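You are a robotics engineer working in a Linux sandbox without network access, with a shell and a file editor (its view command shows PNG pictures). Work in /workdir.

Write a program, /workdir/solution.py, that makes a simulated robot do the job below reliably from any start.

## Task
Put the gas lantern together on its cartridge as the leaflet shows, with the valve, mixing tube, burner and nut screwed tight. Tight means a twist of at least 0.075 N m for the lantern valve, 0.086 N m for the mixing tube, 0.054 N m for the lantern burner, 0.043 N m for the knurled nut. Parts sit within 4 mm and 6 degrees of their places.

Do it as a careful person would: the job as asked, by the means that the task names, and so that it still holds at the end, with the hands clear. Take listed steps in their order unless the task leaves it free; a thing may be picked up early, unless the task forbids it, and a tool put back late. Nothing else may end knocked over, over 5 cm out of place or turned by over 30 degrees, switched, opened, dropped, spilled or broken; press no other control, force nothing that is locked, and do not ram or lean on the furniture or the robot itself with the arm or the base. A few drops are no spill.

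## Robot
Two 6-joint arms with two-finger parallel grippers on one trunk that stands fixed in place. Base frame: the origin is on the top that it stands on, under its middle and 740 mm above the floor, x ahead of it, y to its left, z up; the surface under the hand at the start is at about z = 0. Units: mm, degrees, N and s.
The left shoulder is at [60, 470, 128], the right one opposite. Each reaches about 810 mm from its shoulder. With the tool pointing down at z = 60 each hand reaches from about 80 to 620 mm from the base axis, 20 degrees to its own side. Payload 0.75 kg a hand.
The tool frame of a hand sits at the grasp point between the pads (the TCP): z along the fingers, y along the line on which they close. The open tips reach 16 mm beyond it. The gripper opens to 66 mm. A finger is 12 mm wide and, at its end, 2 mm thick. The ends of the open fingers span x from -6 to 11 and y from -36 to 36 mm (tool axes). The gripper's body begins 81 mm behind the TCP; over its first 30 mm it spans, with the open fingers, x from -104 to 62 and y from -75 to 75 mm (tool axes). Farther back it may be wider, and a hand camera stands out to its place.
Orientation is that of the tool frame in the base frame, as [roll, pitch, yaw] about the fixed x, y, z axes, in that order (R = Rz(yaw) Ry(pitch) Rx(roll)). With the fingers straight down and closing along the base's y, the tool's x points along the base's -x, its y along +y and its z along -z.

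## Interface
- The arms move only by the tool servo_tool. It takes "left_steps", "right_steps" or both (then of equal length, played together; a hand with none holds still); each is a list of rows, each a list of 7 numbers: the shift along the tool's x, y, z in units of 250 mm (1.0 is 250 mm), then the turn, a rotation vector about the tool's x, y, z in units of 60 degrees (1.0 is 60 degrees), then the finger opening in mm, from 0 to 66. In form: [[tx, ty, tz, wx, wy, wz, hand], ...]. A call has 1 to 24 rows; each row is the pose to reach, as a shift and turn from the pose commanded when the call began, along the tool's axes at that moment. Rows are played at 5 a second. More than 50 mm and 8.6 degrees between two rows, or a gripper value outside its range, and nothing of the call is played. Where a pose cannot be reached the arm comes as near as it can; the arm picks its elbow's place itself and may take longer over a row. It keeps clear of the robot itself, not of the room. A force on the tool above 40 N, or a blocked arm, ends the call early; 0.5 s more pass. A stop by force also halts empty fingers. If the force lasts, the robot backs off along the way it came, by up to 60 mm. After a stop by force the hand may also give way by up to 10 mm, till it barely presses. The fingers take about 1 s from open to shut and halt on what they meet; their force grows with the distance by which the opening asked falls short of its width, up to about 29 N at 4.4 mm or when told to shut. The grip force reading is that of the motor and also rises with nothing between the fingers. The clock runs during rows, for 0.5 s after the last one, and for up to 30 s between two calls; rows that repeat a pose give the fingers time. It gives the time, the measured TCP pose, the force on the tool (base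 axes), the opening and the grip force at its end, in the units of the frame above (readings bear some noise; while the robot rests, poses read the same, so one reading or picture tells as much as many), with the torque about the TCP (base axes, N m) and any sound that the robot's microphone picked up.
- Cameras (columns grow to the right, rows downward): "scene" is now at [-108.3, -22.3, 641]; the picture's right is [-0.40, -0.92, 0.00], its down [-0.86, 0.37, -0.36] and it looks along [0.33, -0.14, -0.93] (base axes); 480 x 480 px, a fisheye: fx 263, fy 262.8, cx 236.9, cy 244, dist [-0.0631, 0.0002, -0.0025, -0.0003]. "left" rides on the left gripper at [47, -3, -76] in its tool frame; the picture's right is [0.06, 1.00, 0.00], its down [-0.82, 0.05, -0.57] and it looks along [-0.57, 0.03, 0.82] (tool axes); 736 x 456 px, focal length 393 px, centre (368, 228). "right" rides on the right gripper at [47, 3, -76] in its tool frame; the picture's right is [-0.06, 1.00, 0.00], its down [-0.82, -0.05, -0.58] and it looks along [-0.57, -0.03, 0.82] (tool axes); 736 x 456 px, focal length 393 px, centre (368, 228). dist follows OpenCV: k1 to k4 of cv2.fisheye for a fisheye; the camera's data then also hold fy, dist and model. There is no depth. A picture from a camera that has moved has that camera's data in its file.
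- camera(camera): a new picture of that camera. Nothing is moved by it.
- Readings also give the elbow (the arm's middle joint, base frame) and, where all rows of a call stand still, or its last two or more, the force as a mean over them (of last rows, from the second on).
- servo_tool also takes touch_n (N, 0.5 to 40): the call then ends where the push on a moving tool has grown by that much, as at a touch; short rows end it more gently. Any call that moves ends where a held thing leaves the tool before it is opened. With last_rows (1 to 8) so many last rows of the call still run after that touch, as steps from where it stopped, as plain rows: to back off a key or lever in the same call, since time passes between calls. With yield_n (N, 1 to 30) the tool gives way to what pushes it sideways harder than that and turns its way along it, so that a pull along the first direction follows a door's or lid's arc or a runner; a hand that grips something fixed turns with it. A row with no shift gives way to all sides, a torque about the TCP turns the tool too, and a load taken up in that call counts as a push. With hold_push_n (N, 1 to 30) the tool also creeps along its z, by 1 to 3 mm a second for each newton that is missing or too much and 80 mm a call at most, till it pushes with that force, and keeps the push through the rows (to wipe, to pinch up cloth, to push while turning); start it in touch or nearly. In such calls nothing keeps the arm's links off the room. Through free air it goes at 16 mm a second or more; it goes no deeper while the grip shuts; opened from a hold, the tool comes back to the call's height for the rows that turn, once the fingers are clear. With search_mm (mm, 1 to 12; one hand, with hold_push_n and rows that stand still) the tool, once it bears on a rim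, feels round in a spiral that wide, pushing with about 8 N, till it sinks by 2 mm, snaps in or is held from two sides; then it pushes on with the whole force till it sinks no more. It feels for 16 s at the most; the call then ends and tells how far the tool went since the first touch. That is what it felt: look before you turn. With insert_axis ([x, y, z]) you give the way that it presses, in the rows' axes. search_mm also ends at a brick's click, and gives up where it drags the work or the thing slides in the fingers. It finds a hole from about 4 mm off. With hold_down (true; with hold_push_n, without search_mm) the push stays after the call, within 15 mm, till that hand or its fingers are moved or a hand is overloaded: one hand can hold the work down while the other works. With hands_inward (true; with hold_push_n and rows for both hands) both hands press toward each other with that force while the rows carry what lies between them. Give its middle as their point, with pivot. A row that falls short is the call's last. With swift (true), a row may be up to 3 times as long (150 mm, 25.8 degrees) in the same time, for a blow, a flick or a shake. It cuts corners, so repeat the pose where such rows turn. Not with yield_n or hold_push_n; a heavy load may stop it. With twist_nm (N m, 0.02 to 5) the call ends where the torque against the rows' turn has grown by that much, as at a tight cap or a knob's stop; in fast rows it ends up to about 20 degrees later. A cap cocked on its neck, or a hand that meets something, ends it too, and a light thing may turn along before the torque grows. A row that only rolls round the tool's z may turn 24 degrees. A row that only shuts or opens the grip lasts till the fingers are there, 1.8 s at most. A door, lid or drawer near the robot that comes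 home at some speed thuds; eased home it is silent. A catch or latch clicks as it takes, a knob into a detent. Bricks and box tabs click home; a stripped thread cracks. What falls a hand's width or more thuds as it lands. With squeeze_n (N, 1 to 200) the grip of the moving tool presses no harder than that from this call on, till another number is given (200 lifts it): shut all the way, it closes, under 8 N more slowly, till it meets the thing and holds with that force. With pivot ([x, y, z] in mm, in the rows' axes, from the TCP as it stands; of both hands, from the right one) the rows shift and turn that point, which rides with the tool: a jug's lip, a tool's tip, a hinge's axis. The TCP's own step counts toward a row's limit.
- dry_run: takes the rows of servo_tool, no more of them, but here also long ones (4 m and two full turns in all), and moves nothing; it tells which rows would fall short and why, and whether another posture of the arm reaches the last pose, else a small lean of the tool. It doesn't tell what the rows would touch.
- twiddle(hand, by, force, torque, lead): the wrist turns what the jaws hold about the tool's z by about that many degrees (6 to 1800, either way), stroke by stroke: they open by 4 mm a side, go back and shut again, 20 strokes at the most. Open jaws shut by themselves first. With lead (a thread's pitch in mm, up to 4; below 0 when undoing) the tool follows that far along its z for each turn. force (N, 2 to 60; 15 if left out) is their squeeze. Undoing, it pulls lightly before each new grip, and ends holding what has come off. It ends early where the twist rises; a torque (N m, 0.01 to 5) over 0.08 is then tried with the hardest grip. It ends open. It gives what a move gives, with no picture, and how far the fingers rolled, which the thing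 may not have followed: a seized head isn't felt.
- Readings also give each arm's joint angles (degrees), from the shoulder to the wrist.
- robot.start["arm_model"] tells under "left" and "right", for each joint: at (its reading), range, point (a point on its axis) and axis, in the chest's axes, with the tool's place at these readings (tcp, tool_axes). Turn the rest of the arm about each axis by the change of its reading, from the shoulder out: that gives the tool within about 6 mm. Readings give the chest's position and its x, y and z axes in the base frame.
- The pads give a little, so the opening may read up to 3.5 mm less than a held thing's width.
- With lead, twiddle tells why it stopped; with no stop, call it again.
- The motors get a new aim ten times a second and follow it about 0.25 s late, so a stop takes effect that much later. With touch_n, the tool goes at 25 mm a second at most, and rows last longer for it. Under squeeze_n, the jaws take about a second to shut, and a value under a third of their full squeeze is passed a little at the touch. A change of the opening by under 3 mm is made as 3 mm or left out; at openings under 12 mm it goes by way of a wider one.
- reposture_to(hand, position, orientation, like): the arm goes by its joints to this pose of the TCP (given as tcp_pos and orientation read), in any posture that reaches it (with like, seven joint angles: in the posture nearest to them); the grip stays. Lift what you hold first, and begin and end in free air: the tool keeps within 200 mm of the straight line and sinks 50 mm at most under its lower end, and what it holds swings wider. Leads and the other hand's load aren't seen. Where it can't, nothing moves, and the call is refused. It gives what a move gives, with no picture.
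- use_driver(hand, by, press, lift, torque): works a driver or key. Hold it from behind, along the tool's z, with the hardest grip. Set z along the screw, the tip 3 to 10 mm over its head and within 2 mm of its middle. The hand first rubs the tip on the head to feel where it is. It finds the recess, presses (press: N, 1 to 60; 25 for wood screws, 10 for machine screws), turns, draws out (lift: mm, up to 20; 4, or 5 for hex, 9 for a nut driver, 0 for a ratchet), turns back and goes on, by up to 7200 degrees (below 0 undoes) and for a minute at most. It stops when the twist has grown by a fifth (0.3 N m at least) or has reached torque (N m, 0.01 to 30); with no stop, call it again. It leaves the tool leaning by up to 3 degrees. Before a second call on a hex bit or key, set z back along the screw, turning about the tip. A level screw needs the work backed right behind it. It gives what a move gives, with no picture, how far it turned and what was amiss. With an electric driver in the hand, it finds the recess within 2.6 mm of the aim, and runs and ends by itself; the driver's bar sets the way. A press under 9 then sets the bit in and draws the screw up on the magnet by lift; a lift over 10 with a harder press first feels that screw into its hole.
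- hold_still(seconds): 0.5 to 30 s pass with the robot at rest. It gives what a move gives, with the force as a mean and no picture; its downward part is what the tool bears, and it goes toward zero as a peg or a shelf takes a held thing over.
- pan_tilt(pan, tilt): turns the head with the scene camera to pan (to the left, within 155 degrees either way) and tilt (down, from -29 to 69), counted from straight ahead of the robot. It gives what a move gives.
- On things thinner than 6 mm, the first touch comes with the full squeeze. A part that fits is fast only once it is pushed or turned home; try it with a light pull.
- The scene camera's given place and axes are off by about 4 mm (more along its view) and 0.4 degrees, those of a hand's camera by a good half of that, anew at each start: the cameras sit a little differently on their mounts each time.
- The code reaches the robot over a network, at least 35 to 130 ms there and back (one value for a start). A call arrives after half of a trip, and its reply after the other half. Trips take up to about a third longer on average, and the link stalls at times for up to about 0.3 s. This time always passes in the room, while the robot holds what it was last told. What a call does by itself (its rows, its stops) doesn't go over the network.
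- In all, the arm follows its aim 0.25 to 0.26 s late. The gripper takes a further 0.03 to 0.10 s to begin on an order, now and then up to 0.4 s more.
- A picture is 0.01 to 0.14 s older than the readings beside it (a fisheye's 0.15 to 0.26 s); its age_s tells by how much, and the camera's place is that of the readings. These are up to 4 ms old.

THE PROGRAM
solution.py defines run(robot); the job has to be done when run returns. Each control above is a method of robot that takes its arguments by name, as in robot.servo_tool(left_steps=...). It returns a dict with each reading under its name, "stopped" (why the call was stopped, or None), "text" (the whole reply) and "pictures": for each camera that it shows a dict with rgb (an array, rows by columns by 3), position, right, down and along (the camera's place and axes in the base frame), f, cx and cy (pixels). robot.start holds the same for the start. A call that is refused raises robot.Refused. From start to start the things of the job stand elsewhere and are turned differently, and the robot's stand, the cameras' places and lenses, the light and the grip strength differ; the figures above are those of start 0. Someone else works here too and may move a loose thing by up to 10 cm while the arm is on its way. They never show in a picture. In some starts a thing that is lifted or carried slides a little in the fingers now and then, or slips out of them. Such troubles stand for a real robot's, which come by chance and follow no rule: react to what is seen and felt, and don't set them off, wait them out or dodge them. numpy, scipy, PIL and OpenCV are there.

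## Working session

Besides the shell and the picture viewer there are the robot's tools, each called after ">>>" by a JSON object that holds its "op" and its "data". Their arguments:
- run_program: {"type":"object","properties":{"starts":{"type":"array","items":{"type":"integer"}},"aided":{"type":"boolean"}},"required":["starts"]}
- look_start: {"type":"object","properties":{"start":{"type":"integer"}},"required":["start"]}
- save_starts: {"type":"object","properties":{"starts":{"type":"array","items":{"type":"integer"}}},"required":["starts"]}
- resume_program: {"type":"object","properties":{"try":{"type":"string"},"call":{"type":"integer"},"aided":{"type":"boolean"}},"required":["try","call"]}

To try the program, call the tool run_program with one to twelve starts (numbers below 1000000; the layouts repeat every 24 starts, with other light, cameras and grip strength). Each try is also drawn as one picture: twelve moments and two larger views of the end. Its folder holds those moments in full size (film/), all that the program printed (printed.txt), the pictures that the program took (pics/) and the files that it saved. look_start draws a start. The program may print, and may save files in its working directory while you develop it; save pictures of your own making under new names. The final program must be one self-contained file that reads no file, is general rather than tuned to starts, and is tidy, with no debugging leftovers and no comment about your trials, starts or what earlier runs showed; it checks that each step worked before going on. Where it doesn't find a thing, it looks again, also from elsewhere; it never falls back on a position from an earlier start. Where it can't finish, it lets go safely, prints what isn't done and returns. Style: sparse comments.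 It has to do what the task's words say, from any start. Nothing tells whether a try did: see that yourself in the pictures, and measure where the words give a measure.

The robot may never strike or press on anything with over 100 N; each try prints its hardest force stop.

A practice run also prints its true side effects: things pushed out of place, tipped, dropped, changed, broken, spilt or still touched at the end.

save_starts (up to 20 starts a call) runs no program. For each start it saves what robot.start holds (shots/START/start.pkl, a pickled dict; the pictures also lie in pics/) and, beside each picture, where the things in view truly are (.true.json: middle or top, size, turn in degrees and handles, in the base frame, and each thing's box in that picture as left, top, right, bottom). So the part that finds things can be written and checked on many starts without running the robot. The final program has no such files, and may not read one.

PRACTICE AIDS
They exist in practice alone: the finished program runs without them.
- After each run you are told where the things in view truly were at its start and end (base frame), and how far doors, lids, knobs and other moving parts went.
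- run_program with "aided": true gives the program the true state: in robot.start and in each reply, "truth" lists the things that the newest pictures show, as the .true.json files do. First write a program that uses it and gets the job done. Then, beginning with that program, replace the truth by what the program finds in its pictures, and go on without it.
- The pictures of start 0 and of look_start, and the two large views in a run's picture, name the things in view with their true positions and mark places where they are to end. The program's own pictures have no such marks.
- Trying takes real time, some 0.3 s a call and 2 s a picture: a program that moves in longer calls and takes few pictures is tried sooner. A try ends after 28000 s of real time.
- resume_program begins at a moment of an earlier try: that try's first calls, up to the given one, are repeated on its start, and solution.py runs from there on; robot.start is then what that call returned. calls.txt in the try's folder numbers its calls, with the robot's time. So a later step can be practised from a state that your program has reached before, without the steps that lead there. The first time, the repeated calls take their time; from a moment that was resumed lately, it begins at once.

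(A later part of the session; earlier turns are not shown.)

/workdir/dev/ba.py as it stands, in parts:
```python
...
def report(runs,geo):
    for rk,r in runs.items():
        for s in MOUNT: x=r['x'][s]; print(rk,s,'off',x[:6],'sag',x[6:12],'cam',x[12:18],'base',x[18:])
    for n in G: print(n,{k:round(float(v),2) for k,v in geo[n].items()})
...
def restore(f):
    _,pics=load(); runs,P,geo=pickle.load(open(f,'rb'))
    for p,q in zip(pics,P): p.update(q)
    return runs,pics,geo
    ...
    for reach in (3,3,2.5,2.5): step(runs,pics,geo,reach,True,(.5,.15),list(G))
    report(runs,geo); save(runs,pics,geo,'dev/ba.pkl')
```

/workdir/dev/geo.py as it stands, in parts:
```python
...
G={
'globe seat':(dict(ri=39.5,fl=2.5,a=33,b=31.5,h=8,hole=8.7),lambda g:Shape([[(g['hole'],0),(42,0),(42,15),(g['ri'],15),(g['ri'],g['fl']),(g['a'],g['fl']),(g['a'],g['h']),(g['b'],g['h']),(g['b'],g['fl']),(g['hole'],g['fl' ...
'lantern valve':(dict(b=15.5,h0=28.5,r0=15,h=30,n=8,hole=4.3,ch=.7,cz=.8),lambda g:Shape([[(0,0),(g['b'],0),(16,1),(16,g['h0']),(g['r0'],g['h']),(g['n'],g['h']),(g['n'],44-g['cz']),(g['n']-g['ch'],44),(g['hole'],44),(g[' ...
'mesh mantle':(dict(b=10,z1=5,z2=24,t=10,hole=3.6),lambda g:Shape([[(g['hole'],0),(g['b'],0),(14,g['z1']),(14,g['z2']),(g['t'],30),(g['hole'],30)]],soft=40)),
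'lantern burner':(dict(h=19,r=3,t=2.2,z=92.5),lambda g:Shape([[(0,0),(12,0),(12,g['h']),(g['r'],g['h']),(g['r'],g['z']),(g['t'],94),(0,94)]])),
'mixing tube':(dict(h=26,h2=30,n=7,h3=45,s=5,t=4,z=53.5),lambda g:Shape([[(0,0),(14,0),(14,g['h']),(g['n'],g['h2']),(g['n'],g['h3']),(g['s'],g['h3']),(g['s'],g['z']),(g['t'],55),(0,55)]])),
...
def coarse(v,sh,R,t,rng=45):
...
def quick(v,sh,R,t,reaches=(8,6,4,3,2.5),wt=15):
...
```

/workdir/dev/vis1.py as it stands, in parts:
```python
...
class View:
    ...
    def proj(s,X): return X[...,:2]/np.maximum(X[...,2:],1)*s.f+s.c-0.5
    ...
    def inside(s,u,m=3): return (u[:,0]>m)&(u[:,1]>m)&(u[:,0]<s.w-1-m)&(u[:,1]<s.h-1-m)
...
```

```bash
cd /workdir; cat > dev/chk1.py <<'E'
import sys; sys.path.insert(0,'dev')
from ba import *
import geo as GE, vis0
runs,pics,geo=restore('dev/ba.pkl')
report(runs,geo)
for i,p in enumerate(pics): print(i,p['src'],p['side'],p['tag'],[n.split()[-1] for n,_,_ in p['items']],p['e'])
E
python3 dev/chk1.py | cut -c1-230 | head -190
```

```text
start21 left off [-1.37  1.13 -1.44 -0.4   2.87 -2.29] sag [ 0.   -0.34  0.58 -2.07 -0.39  0.  ] cam [-0.01 -0.03  0.09 -0.12  2.93 -0.09] base [ 0.41 -0.28  0.04]
start21 right off [ 0.42 -0.05 -0.53 -0.32 -2.34  3.16] sag [0.   0.03 0.69 0.48 0.99 0.  ] cam [-0.16  0.03 -0.07  1.12 -0.66  2.18] base [-0.04  0.12  0.38]
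start0 left off [ 0.28  0.48 -0.31 -1.49 -0.78  1.36] sag [ 0.   -0.24 -0.31 -2.32 -0.72 -0.  ] cam [ 0.07 -0.24 -0.24  0.87  0.78 -2.12] base [ 0.82 -0.31  0.35]
start0 right off [-1.28 -0.25 -0.43  1.46 -0.47  3.39] sag [ 0.   -0.21  0.98  0.73  0.46 -0.  ] cam [-0.34  0.09 -0.1   0.62  0.56  3.  ] base [-0.82  0.06  0.02]
start5 left off [-1.25  0.64 -1.15 -0.47  1.72  2.48] sag [ 0.   -0.46  1.1  -2.51 -1.32  0.  ] cam [-0.02  0.1   0.13 -1.73 -0.32  3.97] base [ 0.04 -0.65  0.12]
start5 right off [-1.34  0.74 -0.85 -0.06  2.01 -0.22] sag [ 0.   -0.19  0.37 -0.86  1.51  0.  ] cam [-0.01  0.18 -0.13 -1.69 -0.33  2.34] base [-0.09  0.47 -0.01]
globe seat {'R': 42.13, 'H': 14.67, 'ri': 40.05, 'fl': 2.3, 'a': 33.17, 'b': 31.57, 'h': 8.67, 'hole': 8.54}
lantern valve {'R': 16.09, 'H': 44.05, 'b': 15.21, 'h0': 28.65, 'r0': 15.06, 'h': 29.92, 'n': 7.94, 'hole': 4.24, 't': 7.47, 'z': 42.99}
mesh mantle {'R': 13.86, 'H': 29.98, 'b': 9.14, 'z1': 5.27, 'z2': 23.69, 't': 9.88, 'hole': 3.48}
lantern burner {'R': 11.85, 'H': 94.18, 'h0': 17.13, 'r0': 11.0, 'h': 17.28, 'r': 2.83, 't': 2.06, 'z': 92.32, 'm': 83.65}
mixing tube {'R': 13.92, 'H': 54.56, 'h': 22.63, 'r1': 12.22, 'h1': 27.12, 'h2': 29.83, 'n': 6.95, 'h3': 45.88, 's': 4.82, 't': 3.84, 'z': 52.54}
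gas cartridge {'R': 54.33, 'H': 94.99, 'br': 56.97, 'fr': 57.26, 'fh': 11.66, 'f1': 1.99, 'z1': 55.95, 'r2': 49.53, 'z2': 67.17, 'r3': 36.26, 'z3': 76.76, 'z4': 81.65, 'ro': 17.11, 'ri': 11.89, 'zr': 85.9, 's': 4.84, 't': 3.95, 'z
lantern hood {'R': 47.34, 'H': 24.65, 'e': 0.99, 'r': 18.07, 'z': 12.42, 'z2': 22.49, 't': 16.09, 'hole': 3.47}
knurled nut {'R': 12.97, 'H': 20.0, 'h': 12.64, 'r1': 10.14, 'h1': 16.73, 't': 5.5}
heat shield {'R': 32.96, 'H': 13.49, 'e': 1.14, 'r': 10.88, 'z': 2.94, 'z2': 12.38, 't': 10.15, 'hole': 3.46}
wire guard {'r': 36.41, 'w': 1.42, 'm': 36.05, 'z0': 1.48, 'z1': 70.39}
glass globe {'R': 29.69, 'H': 99.91, 'ri': 27.39}
jet holder {'R': 31.3, 'h': 11.85, 'j': 6.49, 'z': 22.22, 't': 4.22, 'H': 25.03, 'a': -0.39}
finger {'xa': 7.5, 'ya': 0.22, 'xb': -1.37, 'yb': 0.08, 'za': 16.0, 'xd': -22.9, 'yd': 5.96, 'xe': 8.69, 'ye': 2.42, 'xc': 16.05, 'yc': 17.66, 'zc': -20.97}
0 007_start21 left rep ['guard', 'shield', 'tube', 'nut', 'cartridge'] [ 0.02 -0.13 -0.07  0.02  0.05  0.05]
1 007_start21 left rep ['guard', 'shield', 'tube', 'cartridge'] [ 0.14 -0.1   0.11  0.02 -0.01 -0.08]
2 007_start21 left rot ['guard', 'shield', 'tube', 'cartridge'] [-0.    0.03  0.21  0.01  0.02 -0.05]
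3 007_start21 left yaw ['mantle', 'valve', 'tube', 'cartridge', 'holder'] [ 0.03 -0.35  0.06  0.13  0.01  0.01]
4 007_start21 left yaw ['guard', 'shield', 'valve', 'nut', 'cartridge', 'holder'] [ 0.1  -0.3   0.54  0.08 -0.01  0.08]
5 007_start21 left yaw ['guard', 'shield', 'nut', 'cartridge'] [-0.09 -0.19 -0.19  0.01  0.03  0.04]
6 007_start21 left yaw ['guard', 'shield', 'tube', 'nut', 'cartridge'] [-0.03 -0.26 -0.18 -0.02  0.01  0.04]
7 007_start21 left yaw ['guard', 'shield', 'tube', 'burner', 'nut', 'cartridge'] [-0.15 -0.06  0.09 -0.08 -0.02  0.15]
8 007_start21 left yaw ['seat', 'guard', 'valve', 'tube', 'burner', 'cartridge', 'holder'] [-0.19 -0.12  0.6  -0.03 -0.05 -0.03]
9 007_start21 left yaw ['valve', 'tube', 'burner', 'cartridge', 'holder'] [ 0.04 -0.37  0.36  0.04  0.09 -0.17]
10 007_start21 left z ['guard', 'globe', 'shield', 'hood', 'tube', 'nut', 'cartridge'] [-0.04 -0.41 -0.57  0.    0.01  0.11]
11 007_start21 left z ['guard', 'globe', 'shield', 'hood', 'tube', 'nut', 'cartridge'] [-0.13 -0.49 -0.36  0.03  0.04  0.06]
12 007_start21 left z ['guard', 'shield', 'tube', 'nut', 'cartridge'] [ 0.12 -0.11 -0.17  0.04  0.02  0.05]
13 007_start21 left z ['guard', 'shield', 'tube', 'cartridge'] [-0.03 -0.02  0.32 -0.08  0.02 -0.05]
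14 007_start21 left z ['guard', 'shield', 'tube', 'cartridge'] [ 0.05  0.05  0.35 -0.06  0.05  0.04]
15 007_start21 left z ['guard', 'shield', 'tube', 'cartridge'] [ 0.01  0.55  0.15  0.15  0.06 -0.1 ]
16 007_start21 left rand ['seat', 'mantle', 'valve', 'tube', 'burner', 'cartridge', 'holder'] [ 0.14  0.02 -0.4   0.04 -0.14  0.02]
17 007_start21 left rand ['seat', 'valve', 'tube', 'cartridge', 'holder'] [-0.15 -0.   -0.3   0.06  0.05  0.01]
18 007_start21 left rand ['seat', 'mantle', 'valve', 'tube', 'burner', 'cartridge', 'holder'] [ 0.07  0.3  -0.09  0.05 -0.12 -0.04]
19 007_start21 left rand ['shield', 'tube', 'burner', 'cartridge'] [ 0.06  0.24 -0.06  0.03  0.04  0.04]
20 007_start21 left rand ['seat', 'mantle', 'valve', 'tube', 'burner', 'cartridge', 'holder'] [ 0.08 -0.28 -0.   -0.08 -0.07 -0.01]
21 007_start21 left rand ['guard', 'shield', 'tube', 'cartridge'] [ 0.2   0.07 -0.07 -0.01  0.07 -0.07]
22 007_start21 left rand ['valve', 'tube', 'burner', 'cartridge', 'holder'] [0.18 0.37 0.11 0.04 0.06 0.03]
23 007_start21 left rand ['valve', 'tube', 'cartridge'] [ 0.    0.11  0.08 -0.01  0.06 -0.02]
24 007_start21 left rand ['seat', 'mantle', 'valve', 'tube', 'burner', 'cartridge', 'holder'] [ 0.14  0.48  0.1  -0.02 -0.11 -0.02]
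25 007_start21 left rand ['guard', 'shield', 'tube', 'burner', 'cartridge'] [ 0.16  0.02 -0.13 -0.02  0.05 -0.01]
26 007_start21 left rand ['guard', 'shield', 'tube', 'nut', 'cartridge'] [ 0.28 -0.19  0.02  0.07  0.02 -0.2 ]
27 007_start21 left rand ['mantle', 'valve', 'tube', 'burner', 'cartridge', 'holder'] [ 0.16  0.4   0.07  0.07 -0.05  0.05]
28 007_start21 left rand ['valve', 'tube', 'cartridge', 'holder'] [-0.15 -0.19 -0.23  0.03  0.03  0.05]
29 007_start21 left rand ['seat', 'valve', 'tube', 'burner', 'holder'] [ 0.11  0.08 -0.24  0.03 -0.07  0.07]
30 007_start21 right rep ['valve', 'tube', 'burner', 'cartridge', 'holder'] [ 0.18  0.2  -0.14 -0.04 -0.01  0.2 ]
31 007_start21 right rep ['valve', 'tube', 'burner', 'cartridge', 'holder'] [ 0.24  0.21  0.07  0.04 -0.05  0.2 ]
32 007_start21 right rot ['valve', 'tube', 'burner', 'cartridge', 'holder'] [ 0.37  0.23  0.08  0.04 -0.01  0.16]
33 007_start21 right yaw ['guard', 'shield', 'tube', 'nut', 'cartridge'] [-0.03 -0.05  0.05 -0.03  0.08 -0.02]
34 007_start21 right yaw ['guard', 'shield', 'tube', 'burner', 'nut', 'cartridge'] [ 0.09 -0.05  0.01  0.07 -0.07 -0.1 ]
35 007_start21 right yaw ['guard', 'tube', 'burner', 'cartridge', 'holder'] [-0.06  0.33 -0.18 -0.05 -0.11  0.16]
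36 007_start21 right yaw ['valve', 'tube', 'burner', 'cartridge', 'holder'] [0.06 0.1  0.   0.06 0.06 0.26]
37 007_start21 right yaw ['valve', 'tube', 'burner', 'cartridge', 'holder'] [-0.32  0.26  0.4  -0.   -0.04 -0.07]
38 007_start21 right yaw ['shield', 'valve', 'cartridge', 'holder'] [-0.36  0.4   0.35 -0.06 -0.01 -0.11]
39 007_start21 right yaw ['guard', 'shield', 'valve', 'nut', 'cartridge'] [-0.13 -0.01  0.23  0.04  0.06 -0.28]
40 007_start21 right z ['seat', 'mantle', 'valve', 'tube', 'burner', 'cartridge', 'holder'] [-0.17  0.34 -0.33  0.03 -0.05  0.17]
41 007_start21 right z ['seat', 'mantle', 'valve', 'tube', 'burner', 'cartridge', 'holder'] [-0.16  0.23 -0.38 -0.02 -0.02  0.16]
42 007_start21 right z ['valve', 'tube', 'burner', 'cartridge', 'holder'] [-0.09  0.06  0.02  0.07  0.01  0.3 ]
43 007_start21 right z ['valve', 'tube', 'burner', 'cartridge', 'holder'] [0.2  0.17 0.02 0.04 0.03 0.31]
44 007_start21 right z ['valve', 'tube', 'cartridge', 'holder'] [0.19 0.22 0.02 0.03 0.02 0.2 ]
45 007_start21 right z ['valve', 'tube', 'cartridge'] [ 0.07  0.26  0.16  0.17  0.01 -0.06]
46 007_start21 right rand ['shield', 'tube', 'burner', 'cartridge', 'holder'] [-0.11 -0.01  0.15  0.02  0.02 -0.28]
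47 007_start21 right rand ['valve', 'tube', 'burner', 'cartridge', 'holder'] [-0.02  0.01 -0.19  0.05 -0.02 -0.03]
48 007_start21 right rand ['guard', 'shield', 'cartridge'] [ 0.03 -0.2   0.13  0.07  0.05 -0.03]
49 007_start21 right rand ['guard', 'shield', 'nut', 'cartridge'] [ 0.26 -0.07  0.18  0.06 -0.11 -0.02]
50 007_start21 right rand ['shield', 'tube', 'burner', 'cartridge'] [ 0.17 -0.07 -0.25  0.05 -0.12  0.05]
51 007_start21 right rand ['valve', 'tube', 'burner', 'cartridge', 'holder'] [-0.16  0.13 -0.25  0.03 -0.05  0.  ]
52 007_start21 right rand ['guard', 'globe', 'shield', 'hood', 'nut', 'cartridge'] [-0.48 -0.23  0.19 -0.    0.33 -0.47]
53 007_start21 right rand ['guard', 'shield', 'valve', 'tube', 'cartridge', 'holder'] [ 0.   -0.2   0.04 -0.    0.08 -0.01]
54 007_start21 right rand ['guard', 'shield', 'hood', 'nut', 'cartridge'] [-0.41 -0.62  0.68 -0.35  0.46 -0.55]
55 007_start21 right rand ['guard', 'shield', 'tube', 'cartridge'] [ 0.3  -0.4   0.17 -0.11  0.01  0.06]
56 007_start21 right rand ['guard', 'shield', 'hood', 'nut', 'cartridge'] [-0.1  -0.27  0.06 -0.03  0.05 -0.14]
57 007_start21 right rand ['guard', 'shield', 'tube', 'burner', 'nut', 'cartridge'] [ 0.05 -0.26 -0.21  0.   -0.1   0.07]
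58 007_start21 right rand ['guard', 'shield', 'tube', 'cartridge'] [ 0.22 -0.19  0.18 -0.1  -0.01  0.11]
59 007_start21 right rand ['guard', 'shield', 'nut', 'cartridge'] [ 0.02 -0.14 -0.17 -0.09  0.02 -0.09]
60 007_start0 left rep ['guard', 'shield', 'nut', 'cartridge'] [ 0.09 -0.08 -0.01  0.01 -0.03 -0.04]
61 007_start0 left rep ['guard', 'shield', 'nut', 'cartridge'] [ 0.22 -0.17 -0.03 -0.01 -0.03 -0.09]
62 007_start0 left rot ['guard', 'shield', 'nut', 'cartridge'] [ 0.23 -0.18 -0.1   0.   -0.03 -0.06]
63 007_start0 left yaw ['mantle', 'shield', 'valve', 'tube', 'nut', 'cartridge', 'holder'] [-0.45 -0.25  0.07  0.04  0.04  0.05]
64 007_start0 left yaw ['guard', 'shield', 'valve', 'nut', 'cartridge', 'holder'] [-0.44 -0.02  0.53 -0.12 -0.   -0.14]
65 007_start0 left yaw ['guard', 'shield', 'nut', 'cartridge'] [-0.21 -0.1   0.48 -0.05  0.04  0.08]
66 007_start0 left yaw ['guard', 'shield', 'nut', 'cartridge'] [-0.1  -0.23 -0.1  -0.08  0.   -0.12]
67 007_start0 left yaw ['guard', 'shield', 'tube', 'cartridge'] [-0.15 -0.27  0.05 -0.02 -0.05  0.25]
68 007_start0 left yaw ['guard', 'valve', 'tube', 'cartridge', 'holder'] [-0.04  0.13  0.32 -0.07 -0.01  0.14]
69 007_start0 left yaw ['valve', 'tube', 'cartridge', 'holder'] [-0.03  0.08 -0.16 -0.02  0.08  0.09]
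70 007_start0 left z ['guard', 'globe', 'shield', 'hood', 'nut', 'cartridge'] [ 0.31 -0.56 -0.17  0.09  0.09 -0.74]
71 007_start0 left z ['guard', 'globe', 'shield', 'nut', 'cartridge'] [-0.12 -0.2  -0.37 -0.13 -0.01 -0.  ]
72 007_start0 left z ['guard', 'shield', 'nut', 'cartridge'] [-0.11 -0.24 -0.14 -0.06 -0.01 -0.07]
73 007_start0 left z ['guard', 'shield', 'nut', 'cartridge'] [ 0.01 -0.    0.1  -0.06 -0.06 -0.12]
74 007_start0 left z ['shield', 'cartridge'] [ 0.03  0.02  0.11 -0.04 -0.06  0.01]
75 007_start0 left z ['shield', 'cartridge'] [ 0.   -0.14  0.15 -0.14 -0.04  0.02]
76 007_start0 left rand ['seat', 'mantle', 'valve', 'tube', 'burner', 'cartridge', 'holder'] [-0.08 -0.05  0.24  0.2   0.15  0.17]
77 007_start0 left rand ['seat', 'valve', 'cartridge', 'holder'] [-0.46  0.   -0.52  0.3   0.26  0.34]
78 007_start0 left rand ['seat', 'mantle', 'valve', 'tube', 'burner', 'cartridge', 'holder'] [0.12 0.06 0.24 0.05 0.03 0.08]
79 007_start0 left rand ['shield', 'cartridge'] [ 0.3  -0.01  0.19 -0.07 -0.01  0.07]
80 007_start0 left rand ['seat', 'mantle', 'valve', 'tube', 'burner', 'cartridge', 'holder'] [-0.    0.13 -0.13  0.03  0.02  0.16]
81 007_start0 left rand ['guard', 'shield', 'cartridge'] [ 0.19  0.    0.02 -0.05 -0.02 -0.12]
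82 007_start0 left rand ['tube', 'cartridge'] [ 0.16  0.16  0.23 -0.11  0.05  0.11]
83 007_start0 left rand ['cartridge'] [ 0.19  0.1   0.   -0.03  0.01  0.04]
84 007_start0 left rand ['seat', 'mantle', 'valve', 'tube', 'burner', 'cartridge', 'holder'] [ 0.15  0.28  0.58 -0.08  0.02  0.26]
85 007_start0 left rand ['shield', 'nut', 'cartridge'] [ 0.09 -0.15 -0.04 -0.08 -0.02  0.07]
86 007_start0 left rand ['guard', 'shield', 'nut', 'cartridge'] [ 0.13 -0.07  0.02  0.    0.03 -0.18]
87 007_start0 left rand ['mantle', 'valve', 'tube', 'burner', 'cartridge', 'holder'] [0.04 0.14 0.03 0.02 0.03 0.26]
88 007_start0 left rand ['seat', 'valve', 'cartridge', 'holder'] [-0.17 -0.25 -0.65  0.14  0.02 -0.02]
89 007_start0 left rand ['seat', 'mantle', 'valve', 'tube', 'burner', 'holder'] [-0.05  0.59  0.46  0.19  0.27 -0.25]
90 007_start0 right rep ['valve', 'tube', 'cartridge', 'holder'] [ 0.09  0.09  0.19  0.07  0.05 -0.1 ]
91 007_start0 right rep ['valve', 'tube', 'cartridge', 'holder'] [ 0.17  0.18  0.27  0.06  0.03 -0.07]
92 007_start0 right rot ['valve', 'tube', 'cartridge', 'holder'] [ 0.08  0.07  0.14  0.05  0.06 -0.15]
93 007_start0 right yaw ['guard', 'shield', 'nut', 'cartridge'] [ 0.28 -0.05  0.21  0.03  0.08 -0.11]
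94 007_start0 right yaw ['guard', 'shield', 'tube', 'cartridge'] [ 0.01  0.01  0.39  0.08 -0.02 -0.19]
95 007_start0 right yaw ['mantle', 'guard', 'valve', 'tube', 'burner', 'cartridge', 'holder'] [-0.05  0.15  0.04  0.1  -0.03 -0.14]
96 007_start0 right yaw ['seat', 'valve', 'tube', 'cartridge', 'holder'] [ 0.17  0.08 -0.17  0.06  0.01  0.06]
97 007_start0 right yaw ['valve', 'tube', 'burner', 'cartridge', 'holder'] [-0.11 -0.02 -0.09  0.06 -0.05 -0.1 ]
98 007_start0 right yaw ['shield', 'valve', 'tube', 'nut', 'cartridge', 'holder'] [ 0.08 -0.13  0.38  0.03  0.01 -0.23]
99 007_start0 right yaw ['guard', 'globe', 'shield', 'valve', 'nut', 'cartridge'] [ 0.48  0.3   0.33 -0.07  0.12 -0.22]
100 007_start0 right z ['seat', 'mantle', 'valve', 'tube', 'burner', 'cartridge', 'holder'] [-0.26  0.54 -0.9   0.09 -0.03 -0.13]
101 007_start0 right z ['seat', 'mantle', 'valve', 'tube', 'burner', 'cartridge', 'holder'] [-0.12  0.26 -0.57  0.13 -0.01 -0.12]
102 007_start0 right z ['seat', 'valve', 'tube', 'cartridge', 'holder'] [ 0.16  0.21 -0.14  0.11 -0.    0.03]
103 007_start0 right z ['valve', 'tube', 'cartridge', 'holder'] [ 0.01  0.02  0.17  0.11 -0.02 -0.07]
104 007_start0 right z ['tube', 'cartridge'] [-0.02 -0.27  0.15 -0.03  0.03 -0.02]
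105 007_start0 right z ['cartridge'] [ 0.01 -0.12  0.25  0.02  0.   -0.  ]
106 007_start0 right rand ['shield', 'tube', 'nut', 'cartridge'] [ 0.21  0.04 -0.03 -0.08  0.1  -0.16]
107 007_start0 right rand ['shield', 'tube', 'cartridge', 'holder'] [-0.27 -0.   -0.38  0.01  0.06 -0.07]
108 007_start0 right rand ['guard', 'shield', 'nut', 'cartridge'] [-0.05 -0.22  0.26  0.21  0.04  0.05]
109 007_start0 right rand ['guard', 'shield', 'nut', 'cartridge'] [ 0.3  -0.48  0.51  0.    0.04  0.01]
110 007_start0 right rand ['shield', 'tube', 'nut', 'cartridge'] [-0.33  0.15 -0.35 -0.23  0.1  -0.1 ]
111 007_start0 right rand ['shield', 'valve', 'tube', 'cartridge', 'holder'] [-0.26  0.   -0.31  0.08  0.08 -0.07]
112 007_start0 right rand ['guard', 'globe', 'shield', 'nut', 'cartridge'] [-0.05 -0.55  0.11  0.05  0.1  -0.02]
113 007_start0 right rand ['shield', 'valve', 'tube', 'cartridge', 'holder'] [-0.36  0.11  0.21  0.12  0.07 -0.04]
114 007_start0 right rand ['guard', 'shield', 'hood', 'cartridge'] [ 0.   -0.08 -0.18 -0.08  0.12  0.06]
115 007_start0 right rand ['guard', 'shield', 'cartridge'] [-0.11 -0.22  0.18 -0.09  0.06  0.1 ]
116 007_start0 right rand ['guard', 'shield', 'nut', 'cartridge'] [-0.31 -0.45  0.23  0.04  0.05  0.07]
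117 007_start0 right rand ['guard', 'shield', 'hood', 'nut', 'cartridge'] [-0.13 -0.1  -0.72 -0.02  0.05  0.01]
118 007_start0 right rand ['shield', 'cartridge'] [-0.3   0.21 -0.08 -0.01  0.12  0.1 ]
119 007_start0 right rand ['guard', 'shield', 'nut', 'cartridge'] [-0.17 -0.88  0.3  -0.07  0.14  0.05]
120 007_start5 left rep ['guard', 'shield', 'tube', 'nut', 'cartridge'] [ 0.1  -0.34 -0.41  0.02  0.07 -0.02]
121 007_start5 left rep ['guard', 'shield', 'tube', 'nut', 'cartridge'] [-0.01 -0.06  0.07  0.01  0.04  0.  ]
122 007_start5 left rot ['guard', 'shield', 'tube', 'nut', 'cartridge'] [ 0.26 -0.15 -0.03  0.07  0.04 -0.02]
123 007_start5 left yaw ['mantle', 'valve', 'nut', 'cartridge', 'holder'] [ 0.03 -0.52  0.41  0.03 -0.02  0.06]
124 007_start5 left yaw ['shield', 'valve', 'nut', 'cartridge', 'holder'] [ 0.08 -0.24  0.43 -0.02  0.    0.06]
125 007_start5 left yaw ['guard', 'shield', 'nut', 'cartridge'] [ 0.26 -0.13  0.14  0.   -0.03  0.05]
126 007_start5 left yaw ['guard', 'shield', 'tube', 'nut', 'cartridge'] [ 0.22 -0.25 -0.03 -0.01 -0.07  0.02]
127 007_start5 left yaw ['mantle', 'guard', 'shield', 'tube', 'burner', 'cartridge'] [ 0.21  0.07 -0.12 -0.08 -0.02 -0.11]
128 007_start5 left yaw ['mantle', 'guard', 'valve', 'tube', 'burner', 'cartridge', 'holder'] [ 0.19 -0.41  0.54  0.07  0.05 -0.07]
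129 007_start5 left yaw ['mantle', 'guard', 'valve', 'tube', 'burner', 'cartridge', 'holder'] [ 0.06 -0.53  0.83 -0.01  0.01 -0.01]
130 007_start5 left z ['guard', 'globe', 'shield', 'hood', 'tube', 'nut', 'cartridge'] [ 0.08 -0.45 -0.99 -0.05  0.03 -0.04]
131 007_start5 left z ['guard', 'shield', 'hood', 'tube', 'nut', 'cartridge'] [-0.03 -0.35 -0.66 -0.03 -0.09  0.02]
132 007_start5 left z ['guard', 'shield', 'tube', 'nut', 'cartridge'] [ 0.15 -0.14 -0.05  0.   -0.    0.11]
133 007_start5 left z ['guard', 'shield', 'tube', 'nut', 'cartridge'] [ 0.    0.1   0.33 -0.02 -0.07  0.03]
134 007_start5 left z ['guard', 'shield', 'tube', 'nut', 'cartridge'] [ 0.02  0.08  0.26 -0.03  0.01  0.13]
135 007_start5 left z ['guard', 'shield', 'tube', 'nut', 'cartridge'] [-0.09  0.16  0.35  0.03  0.03  0.17]
136 007_start5 left rand ['seat', 'mantle', 'valve', 'tube', 'burner', 'cartridge', 'holder'] [-0.39  0.05 -0.41  0.1  -0.06 -0.18]
137 007_start5 left rand ['guard', 'valve', 'tube', 'cartridge', 'holder'] [-0.25 -0.05 -0.48  0.13  0.09 -0.04]
138 007_start5 left rand ['seat', 'mantle', 'valve', 'tube', 'burner', 'cartridge', 'holder'] [-0.28  0.38 -0.07  0.03 -0.01 -0.13]
139 007_start5 left rand ['guard', 'shield', 'tube', 'burner', 'nut', 'cartridge'] [-0.09  0.18  0.22 -0.06  0.04  0.02]
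140 007_start5 left rand ['seat', 'mantle', 'valve', 'tube', 'burner', 'cartridge', 'holder'] [-0.05 -0.06  0.05 -0.02  0.   -0.12]
141 007_start5 left rand ['guard', 'shield', 'tube', 'nut', 'cartridge'] [ 0.01  0.01 -0.06 -0.02  0.12  0.11]
142 007_start5 left rand ['mantle', 'valve', 'tube', 'burner', 'cartridge', 'holder'] [ 0.    0.36  0.21 -0.02  0.03 -0.06]
143 007_start5 left rand ['guard', 'valve', 'tube', 'cartridge'] [-0.02  0.27  0.08  0.04  0.14  0.06]
144 007_start5 left rand ['seat', 'mantle', 'valve', 'burner', 'cartridge', 'holder'] [-0.13  0.67  0.39 -0.06  0.01 -0.09]
145 007_start5 left rand ['guard', 'shield', 'tube', 'burner', 'nut', 'cartridge'] [ 0.1  -0.22  0.03 -0.01  0.03  0.12]
146 007_start5 left rand ['guard', 'shield', 'tube', 'burner', 'nut', 'cartridge'] [ 0.17 -0.29 -0.11 -0.02  0.08  0.03]
147 007_start5 left rand ['mantle', 'valve', 'tube', 'burner', 'cartridge', 'holder'] [-0.03  0.33  0.21  0.05  0.01 -0.06]
148 007_start5 left rand ['guard', 'valve', 'tube', 'cartridge', 'holder'] [-0.24 -0.37 -0.62  0.06  0.06 -0.08]
149 007_start5 left rand ['seat', 'mantle', 'valve', 'tube', 'burner', 'holder'] [-0.23  0.09 -0.21  0.02 -0.   -0.14]
150 007_start5 right rep ['mantle', 'guard', 'valve', 'tube', 'burner', 'cartridge', 'holder'] [ 0.05  0.21  0.16 -0.01  0.01  0.  ]
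151 007_start5 right rep ['guard', 'valve', 'tube', 'burner', 'cartridge', 'holder'] [ 0.11  0.14 -0.28 -0.04  0.01 -0.  ]
152 007_start5 right rot ['mantle', 'guard', 'valve', 'tube', 'burner', 'cartridge', 'holder'] [ 0.09 -0.07 -0.19 -0.07 -0.   -0.07]
153 007_start5 right yaw ['guard', 'shield', 'tube', 'nut', 'cartridge'] [0.19 0.   0.72 0.1  0.04 0.02]
154 007_start5 right yaw ['guard', 'shield', 'tube', 'burner', 'cartridge'] [-0.29  0.19  0.51  0.08 -0.1   0.14]
155 007_start5 right yaw ['mantle', 'guard', 'shield', 'valve', 'tube', 'burner', 'cartridge', 'holder'] [ 0.16 -0.24 -0.55  0.16  0.    0.02]
156 007_start5 right yaw ['mantle', 'guard', 'valve', 'tube', 'burner', 'cartridge', 'holder'] [ 0.04  0.13 -0.24  0.02 -0.03  0.01]
157 007_start5 right yaw ['mantle', 'valve', 'tube', 'burner', 'nut', 'cartridge', 'holder'] [ 0.16  0.28  0.23 -0.07 -0.01 -0.1 ]
158 007_start5 right yaw ['shield', 'hood', 'valve', 'nut', 'cartridge', 'holder'] [ 0.25  0.3   0.36 -0.05  0.01 -0.06]
159 007_start5 right yaw ['globe', 'shield', 'valve', 'nut', 'cartridge'] [ 0.3   0.17  0.35 -0.04 -0.04 -0.08]
160 007_start5 right z ['seat', 'mantle', 'guard', 'valve', 'tube', 'burner', 'cartridge', 'holder'] [ 0.16  0.26 -1.06 -0.01 -0.09 -0.04]
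161 007_start5 right z ['mantle', 'guard', 'valve', 'tube', 'burner', 'cartridge', 'holder'] [ 0.05  0.4  -0.55  0.05 -0.14 -0.01]
162 007_start5 right z ['mantle', 'guard', 'valve', 'tube', 'burner', 'cartridge', 'holder'] [-0.08  0.25 -0.18  0.03  0.01 -0.04]
163 007_start5 right z ['guard', 'valve', 'tube', 'burner', 'cartridge', 'holder'] [-0.04  0.02  0.22  0.08  0.02 -0.09]
164 007_start5 right z ['guard', 'valve', 'tube', 'cartridge', 'holder'] [-0.18 -0.1   0.52  0.03 -0.01 -0.05]
165 007_start5 right z ['guard', 'valve', 'tube', 'cartridge'] [-0.14 -0.28  0.35 -0.07  0.01 -0.05]
166 007_start5 right rand ['shield', 'valve', 'tube', 'burner', 'nut', 'cartridge', 'holder'] [-0.06 -0.25  0.07  0.02  0.05 -0.15]
167 007_start5 right rand ['guard', 'shield', 'valve', 'tube', 'burner', 'nut', 'cartridge', 'holder'] [ 0.22  0.26 -0.19 -0.14  0.08 -0.  ]
168 007_start5 right rand ['guard', 'shield', 'nut', 'cartridge'] [-0.29 -0.08 -0.26 -0.07  0.09 -0.02]
169 007_start5 right rand ['guard', 'shield', 'hood', 'nut', 'cartridge'] [-0.25 -0.03  0.28  0.14  0.04  0.1 ]
170 007_start5 right rand ['guard', 'shield', 'tube', 'burner', 'nut', 'cartridge', 'holder'] [-0.2   0.26 -0.28  0.03  0.04  0.  ]
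```

```bash
cd /workdir; cat > dev/chk2.py <<'E'
import sys; sys.path.insert(0,'dev')
from ba import *
import geo as GE, vis0
runs,pics,geo=restore('dev/ba.pkl')
sh={n:G[n][1](G[n][0]) for n in G if n!='finger'}
out={}
for i,p in enumerate(pics):
    if p['tag'] in('rep','rot'): continue
    v=vis0.View(p['pic']); r=runs[p['run']]
    for n,R,t in p['items']:
        if n not in('globe seat','lantern valve','lantern hood','heat shield','mixing tube','knurled nut','wire guard','gas cartridge'): continue
        mid=t+R[:,2]*sh[n].V[:,1].max()/2
        if not v.inside(v.proj(mid[None]),30)[0]: continue
        try:
            R2,t2,s=GE.coarse(v,sh[n],R,t,60); R2,t2,q=GE.quick(v,sh[n],R2,t2)
        except Exception as e: continue
        h=sh[n].V[:,1].max()/2; d=p['R']@(t2+R2[:,2]*h); w=p['p']+d*(h-p['p'][2])/d[2]
        if q>.5: out.setdefault((p['run'],p['side'],n),[]).append(np.r_[w[:2]-r['pos0'][n][:2],i,q,(p['p']+d)[2]-h])
for k in sorted(out):
    a=np.array(out[k]); print(k,runs[k[0]]['pos0'][k[2]][:2],len(a),'med',np.median(a[:,[0,1,4]],0),'mad',np.median(np.abs(a[:,:2]-np.median(a[:,:2],0)),0))
E
time python3 dev/chk2.py
```

```text
('start0', 'left', 'gas cartridge') [178.   0.] 25 med [-1.75  0.24 -0.2 ] mad [0.08 0.16]
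('start0', 'left', 'globe seat') [  1. 225.] 7 med [ 7.29  0.64 -0.09] mad [0.5  0.56]
('start0', 'left', 'heat shield') [ 125. -134.] 15 med [ 5.7  -0.01 -5.23] mad [0.28 0.32]
('start0', 'left', 'knurled nut') [  13. -180.] 1 med [ 6.08 -0.28 -3.49] mad [0. 0.]
('start0', 'left', 'lantern hood') [ 150. -314.] 2 med [2.11 0.3  0.25] mad [0.26 0.01]
('start0', 'left', 'lantern valve') [ 93. 201.] 15 med [15.42  1.15  0.23] mad [0.53 0.32]
('start0', 'left', 'mixing tube') [265. 188.] 23 med [ 6.36 -0.4  -0.56] mad [0.4  0.58]
('start0', 'left', 'wire guard') [ 267. -214.] 4 med [ 6.09 -1.71 -1.74] mad [0.03 0.3 ]
('start0', 'right', 'gas cartridge') [178.   0.] 29 med [-1.8   0.25 -0.3 ] mad [0.1  0.22]
('start0', 'right', 'heat shield') [ 125. -134.] 29 med [ 3.8   0.61 -4.46] mad [0.3  0.26]
('start0', 'right', 'knurled nut') [  13. -180.] 8 med [ 3.78  2.42 -0.91] mad [0.47 0.25]
('start0', 'right', 'lantern hood') [ 150. -314.] 9 med [1.25 0.05 0.61] mad [0.03 0.02]
('start0', 'right', 'lantern valve') [ 93. 201.] 3 med [19.43  2.55 -1.57] mad [0.32 0.14]
('start0', 'right', 'mixing tube') [265. 188.] 9 med [ 9.86 -0.14 -2.31] mad [0.41 0.06]
('start0', 'right', 'wire guard') [ 267. -214.] 11 med [ 3.39 -1.47 -0.27] mad [0.23 0.2 ]
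('start21', 'left', 'gas cartridge') [178.   0.] 21 med [-2.18  0.48 -0.65] mad [0.09 0.13]
('start21', 'left', 'globe seat') [ 80. 293.] 3 med [ 0.06 -0.53 -0.02] mad [0.02 0.12]
('start21', 'left', 'heat shield') [ 175. -139.] 14 med [ 9.21 -0.94 -4.93] mad [0.17 0.27]
('start21', 'left', 'knurled nut') [ 149. -241.] 5 med [10.82 -2.63 -2.1 ] mad [0.06 0.16]
('start21', 'left', 'lantern hood') [  55. -270.] 2 med [10.55 -3.12  5.07] mad [0.86 0.58]
('start21', 'left', 'lantern valve') [ 55. 177.] 4 med [10.75  1.53 -0.01] mad [0.06 0.11]
('start21', 'left', 'mixing tube') [281.  71.] 14 med [ 5.05  2.54 -3.03] mad [0.24 0.24]
('start21', 'left', 'wire guard') [ 263. -171.] 9 med [10.53  1.02 -1.75] mad [0.17 0.43]
('start21', 'right', 'gas cartridge') [178.   0.] 24 med [-2.15  0.43 -0.5 ] mad [0.08 0.16]
('start21', 'right', 'heat shield') [ 175. -139.] 13 med [ 7.05 -0.12 -4.4 ] mad [0.27 0.11]
('start21', 'right', 'knurled nut') [ 149. -241.] 6 med [ 6.41 -0.49 -3.1 ] mad [0.56 0.35]
('start21', 'right', 'lantern hood') [  55. -270.] 1 med [ 2.13 -0.44  3.89] mad [0. 0.]
('start21', 'right', 'lantern valve') [ 55. 177.] 3 med [14.18  1.99 -5.19] mad [0.02 0.18]
('start21', 'right', 'mixing tube') [281.  71.] 17 med [ 5.75  1.52 -4.75] mad [0.21 0.19]
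('start21', 'right', 'wire guard') [ 263. -171.] 4 med [ 7.03  1.02 -0.03] mad [1.02 0.37]
('start5', 'left', 'gas cartridge') [178.   0.] 21 med [-1.75 -0.28 -0.42] mad [0.2 0.2]
('start5', 'left', 'globe seat') [ 82. 300.] 1 med [-0.59 -1.35 -0.49] mad [0. 0.]
('start5', 'left', 'heat shield') [ 198. -135.] 14 med [ 9.65 -1.6  -3.68] mad [0.13 0.27]
('start5', 'left', 'knurled nut') [  48. -114.] 8 med [ 8.58 -4.71 -4.56] mad [0.12 0.17]
('start5', 'left', 'lantern hood') [  63. -281.] 2 med [12.65 -4.33  0.05] mad [0.42 0.19]
('start5', 'left', 'lantern valve') [ 75. 143.] 4 med [11.56  1.21 -1.12] mad [0.19 0.26]
('start5', 'left', 'mixing tube') [350.  43.] 17 med [ 6.98  4.33 -4.35] mad [0.24 0.15]
('start5', 'left', 'wire guard') [339. -54.] 5 med [ 9.59  3.02 -2.41] mad [0.09 0.32]
('start5', 'right', 'gas cartridge') [178.   0.] 23 med [-1.76 -0.42 -0.11] mad [0.1  0.15]
('start5', 'right', 'heat shield') [ 198. -135.] 14 med [ 2.63 -1.87 -3.33] mad [0.16 0.09]
('start5', 'right', 'knurled nut') [  48. -114.] 8 med [ 2.61  2.24 -2.55] mad [0.09 0.23]
('start5', 'right', 'lantern hood') [  63. -281.] 2 med [-0.55  0.96  0.88] mad [0.05 0.03]
('start5', 'right', 'lantern valve') [ 75. 143.] 5 med [18.98  5.14 -4.46] mad [0.26 0.81]
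('start5', 'right', 'mixing tube') [350.  43.] 6 med [ 8.78 -4.12 -4.2 ] mad [0.28 0.2 ]
('start5', 'right', 'wire guard') [339. -54.] 2 med [ 5.67 -4.71  0.  ] mad [0.35 0.66]
real	0m59.741s
user	0m54.299s
sys	0m5.768s
```

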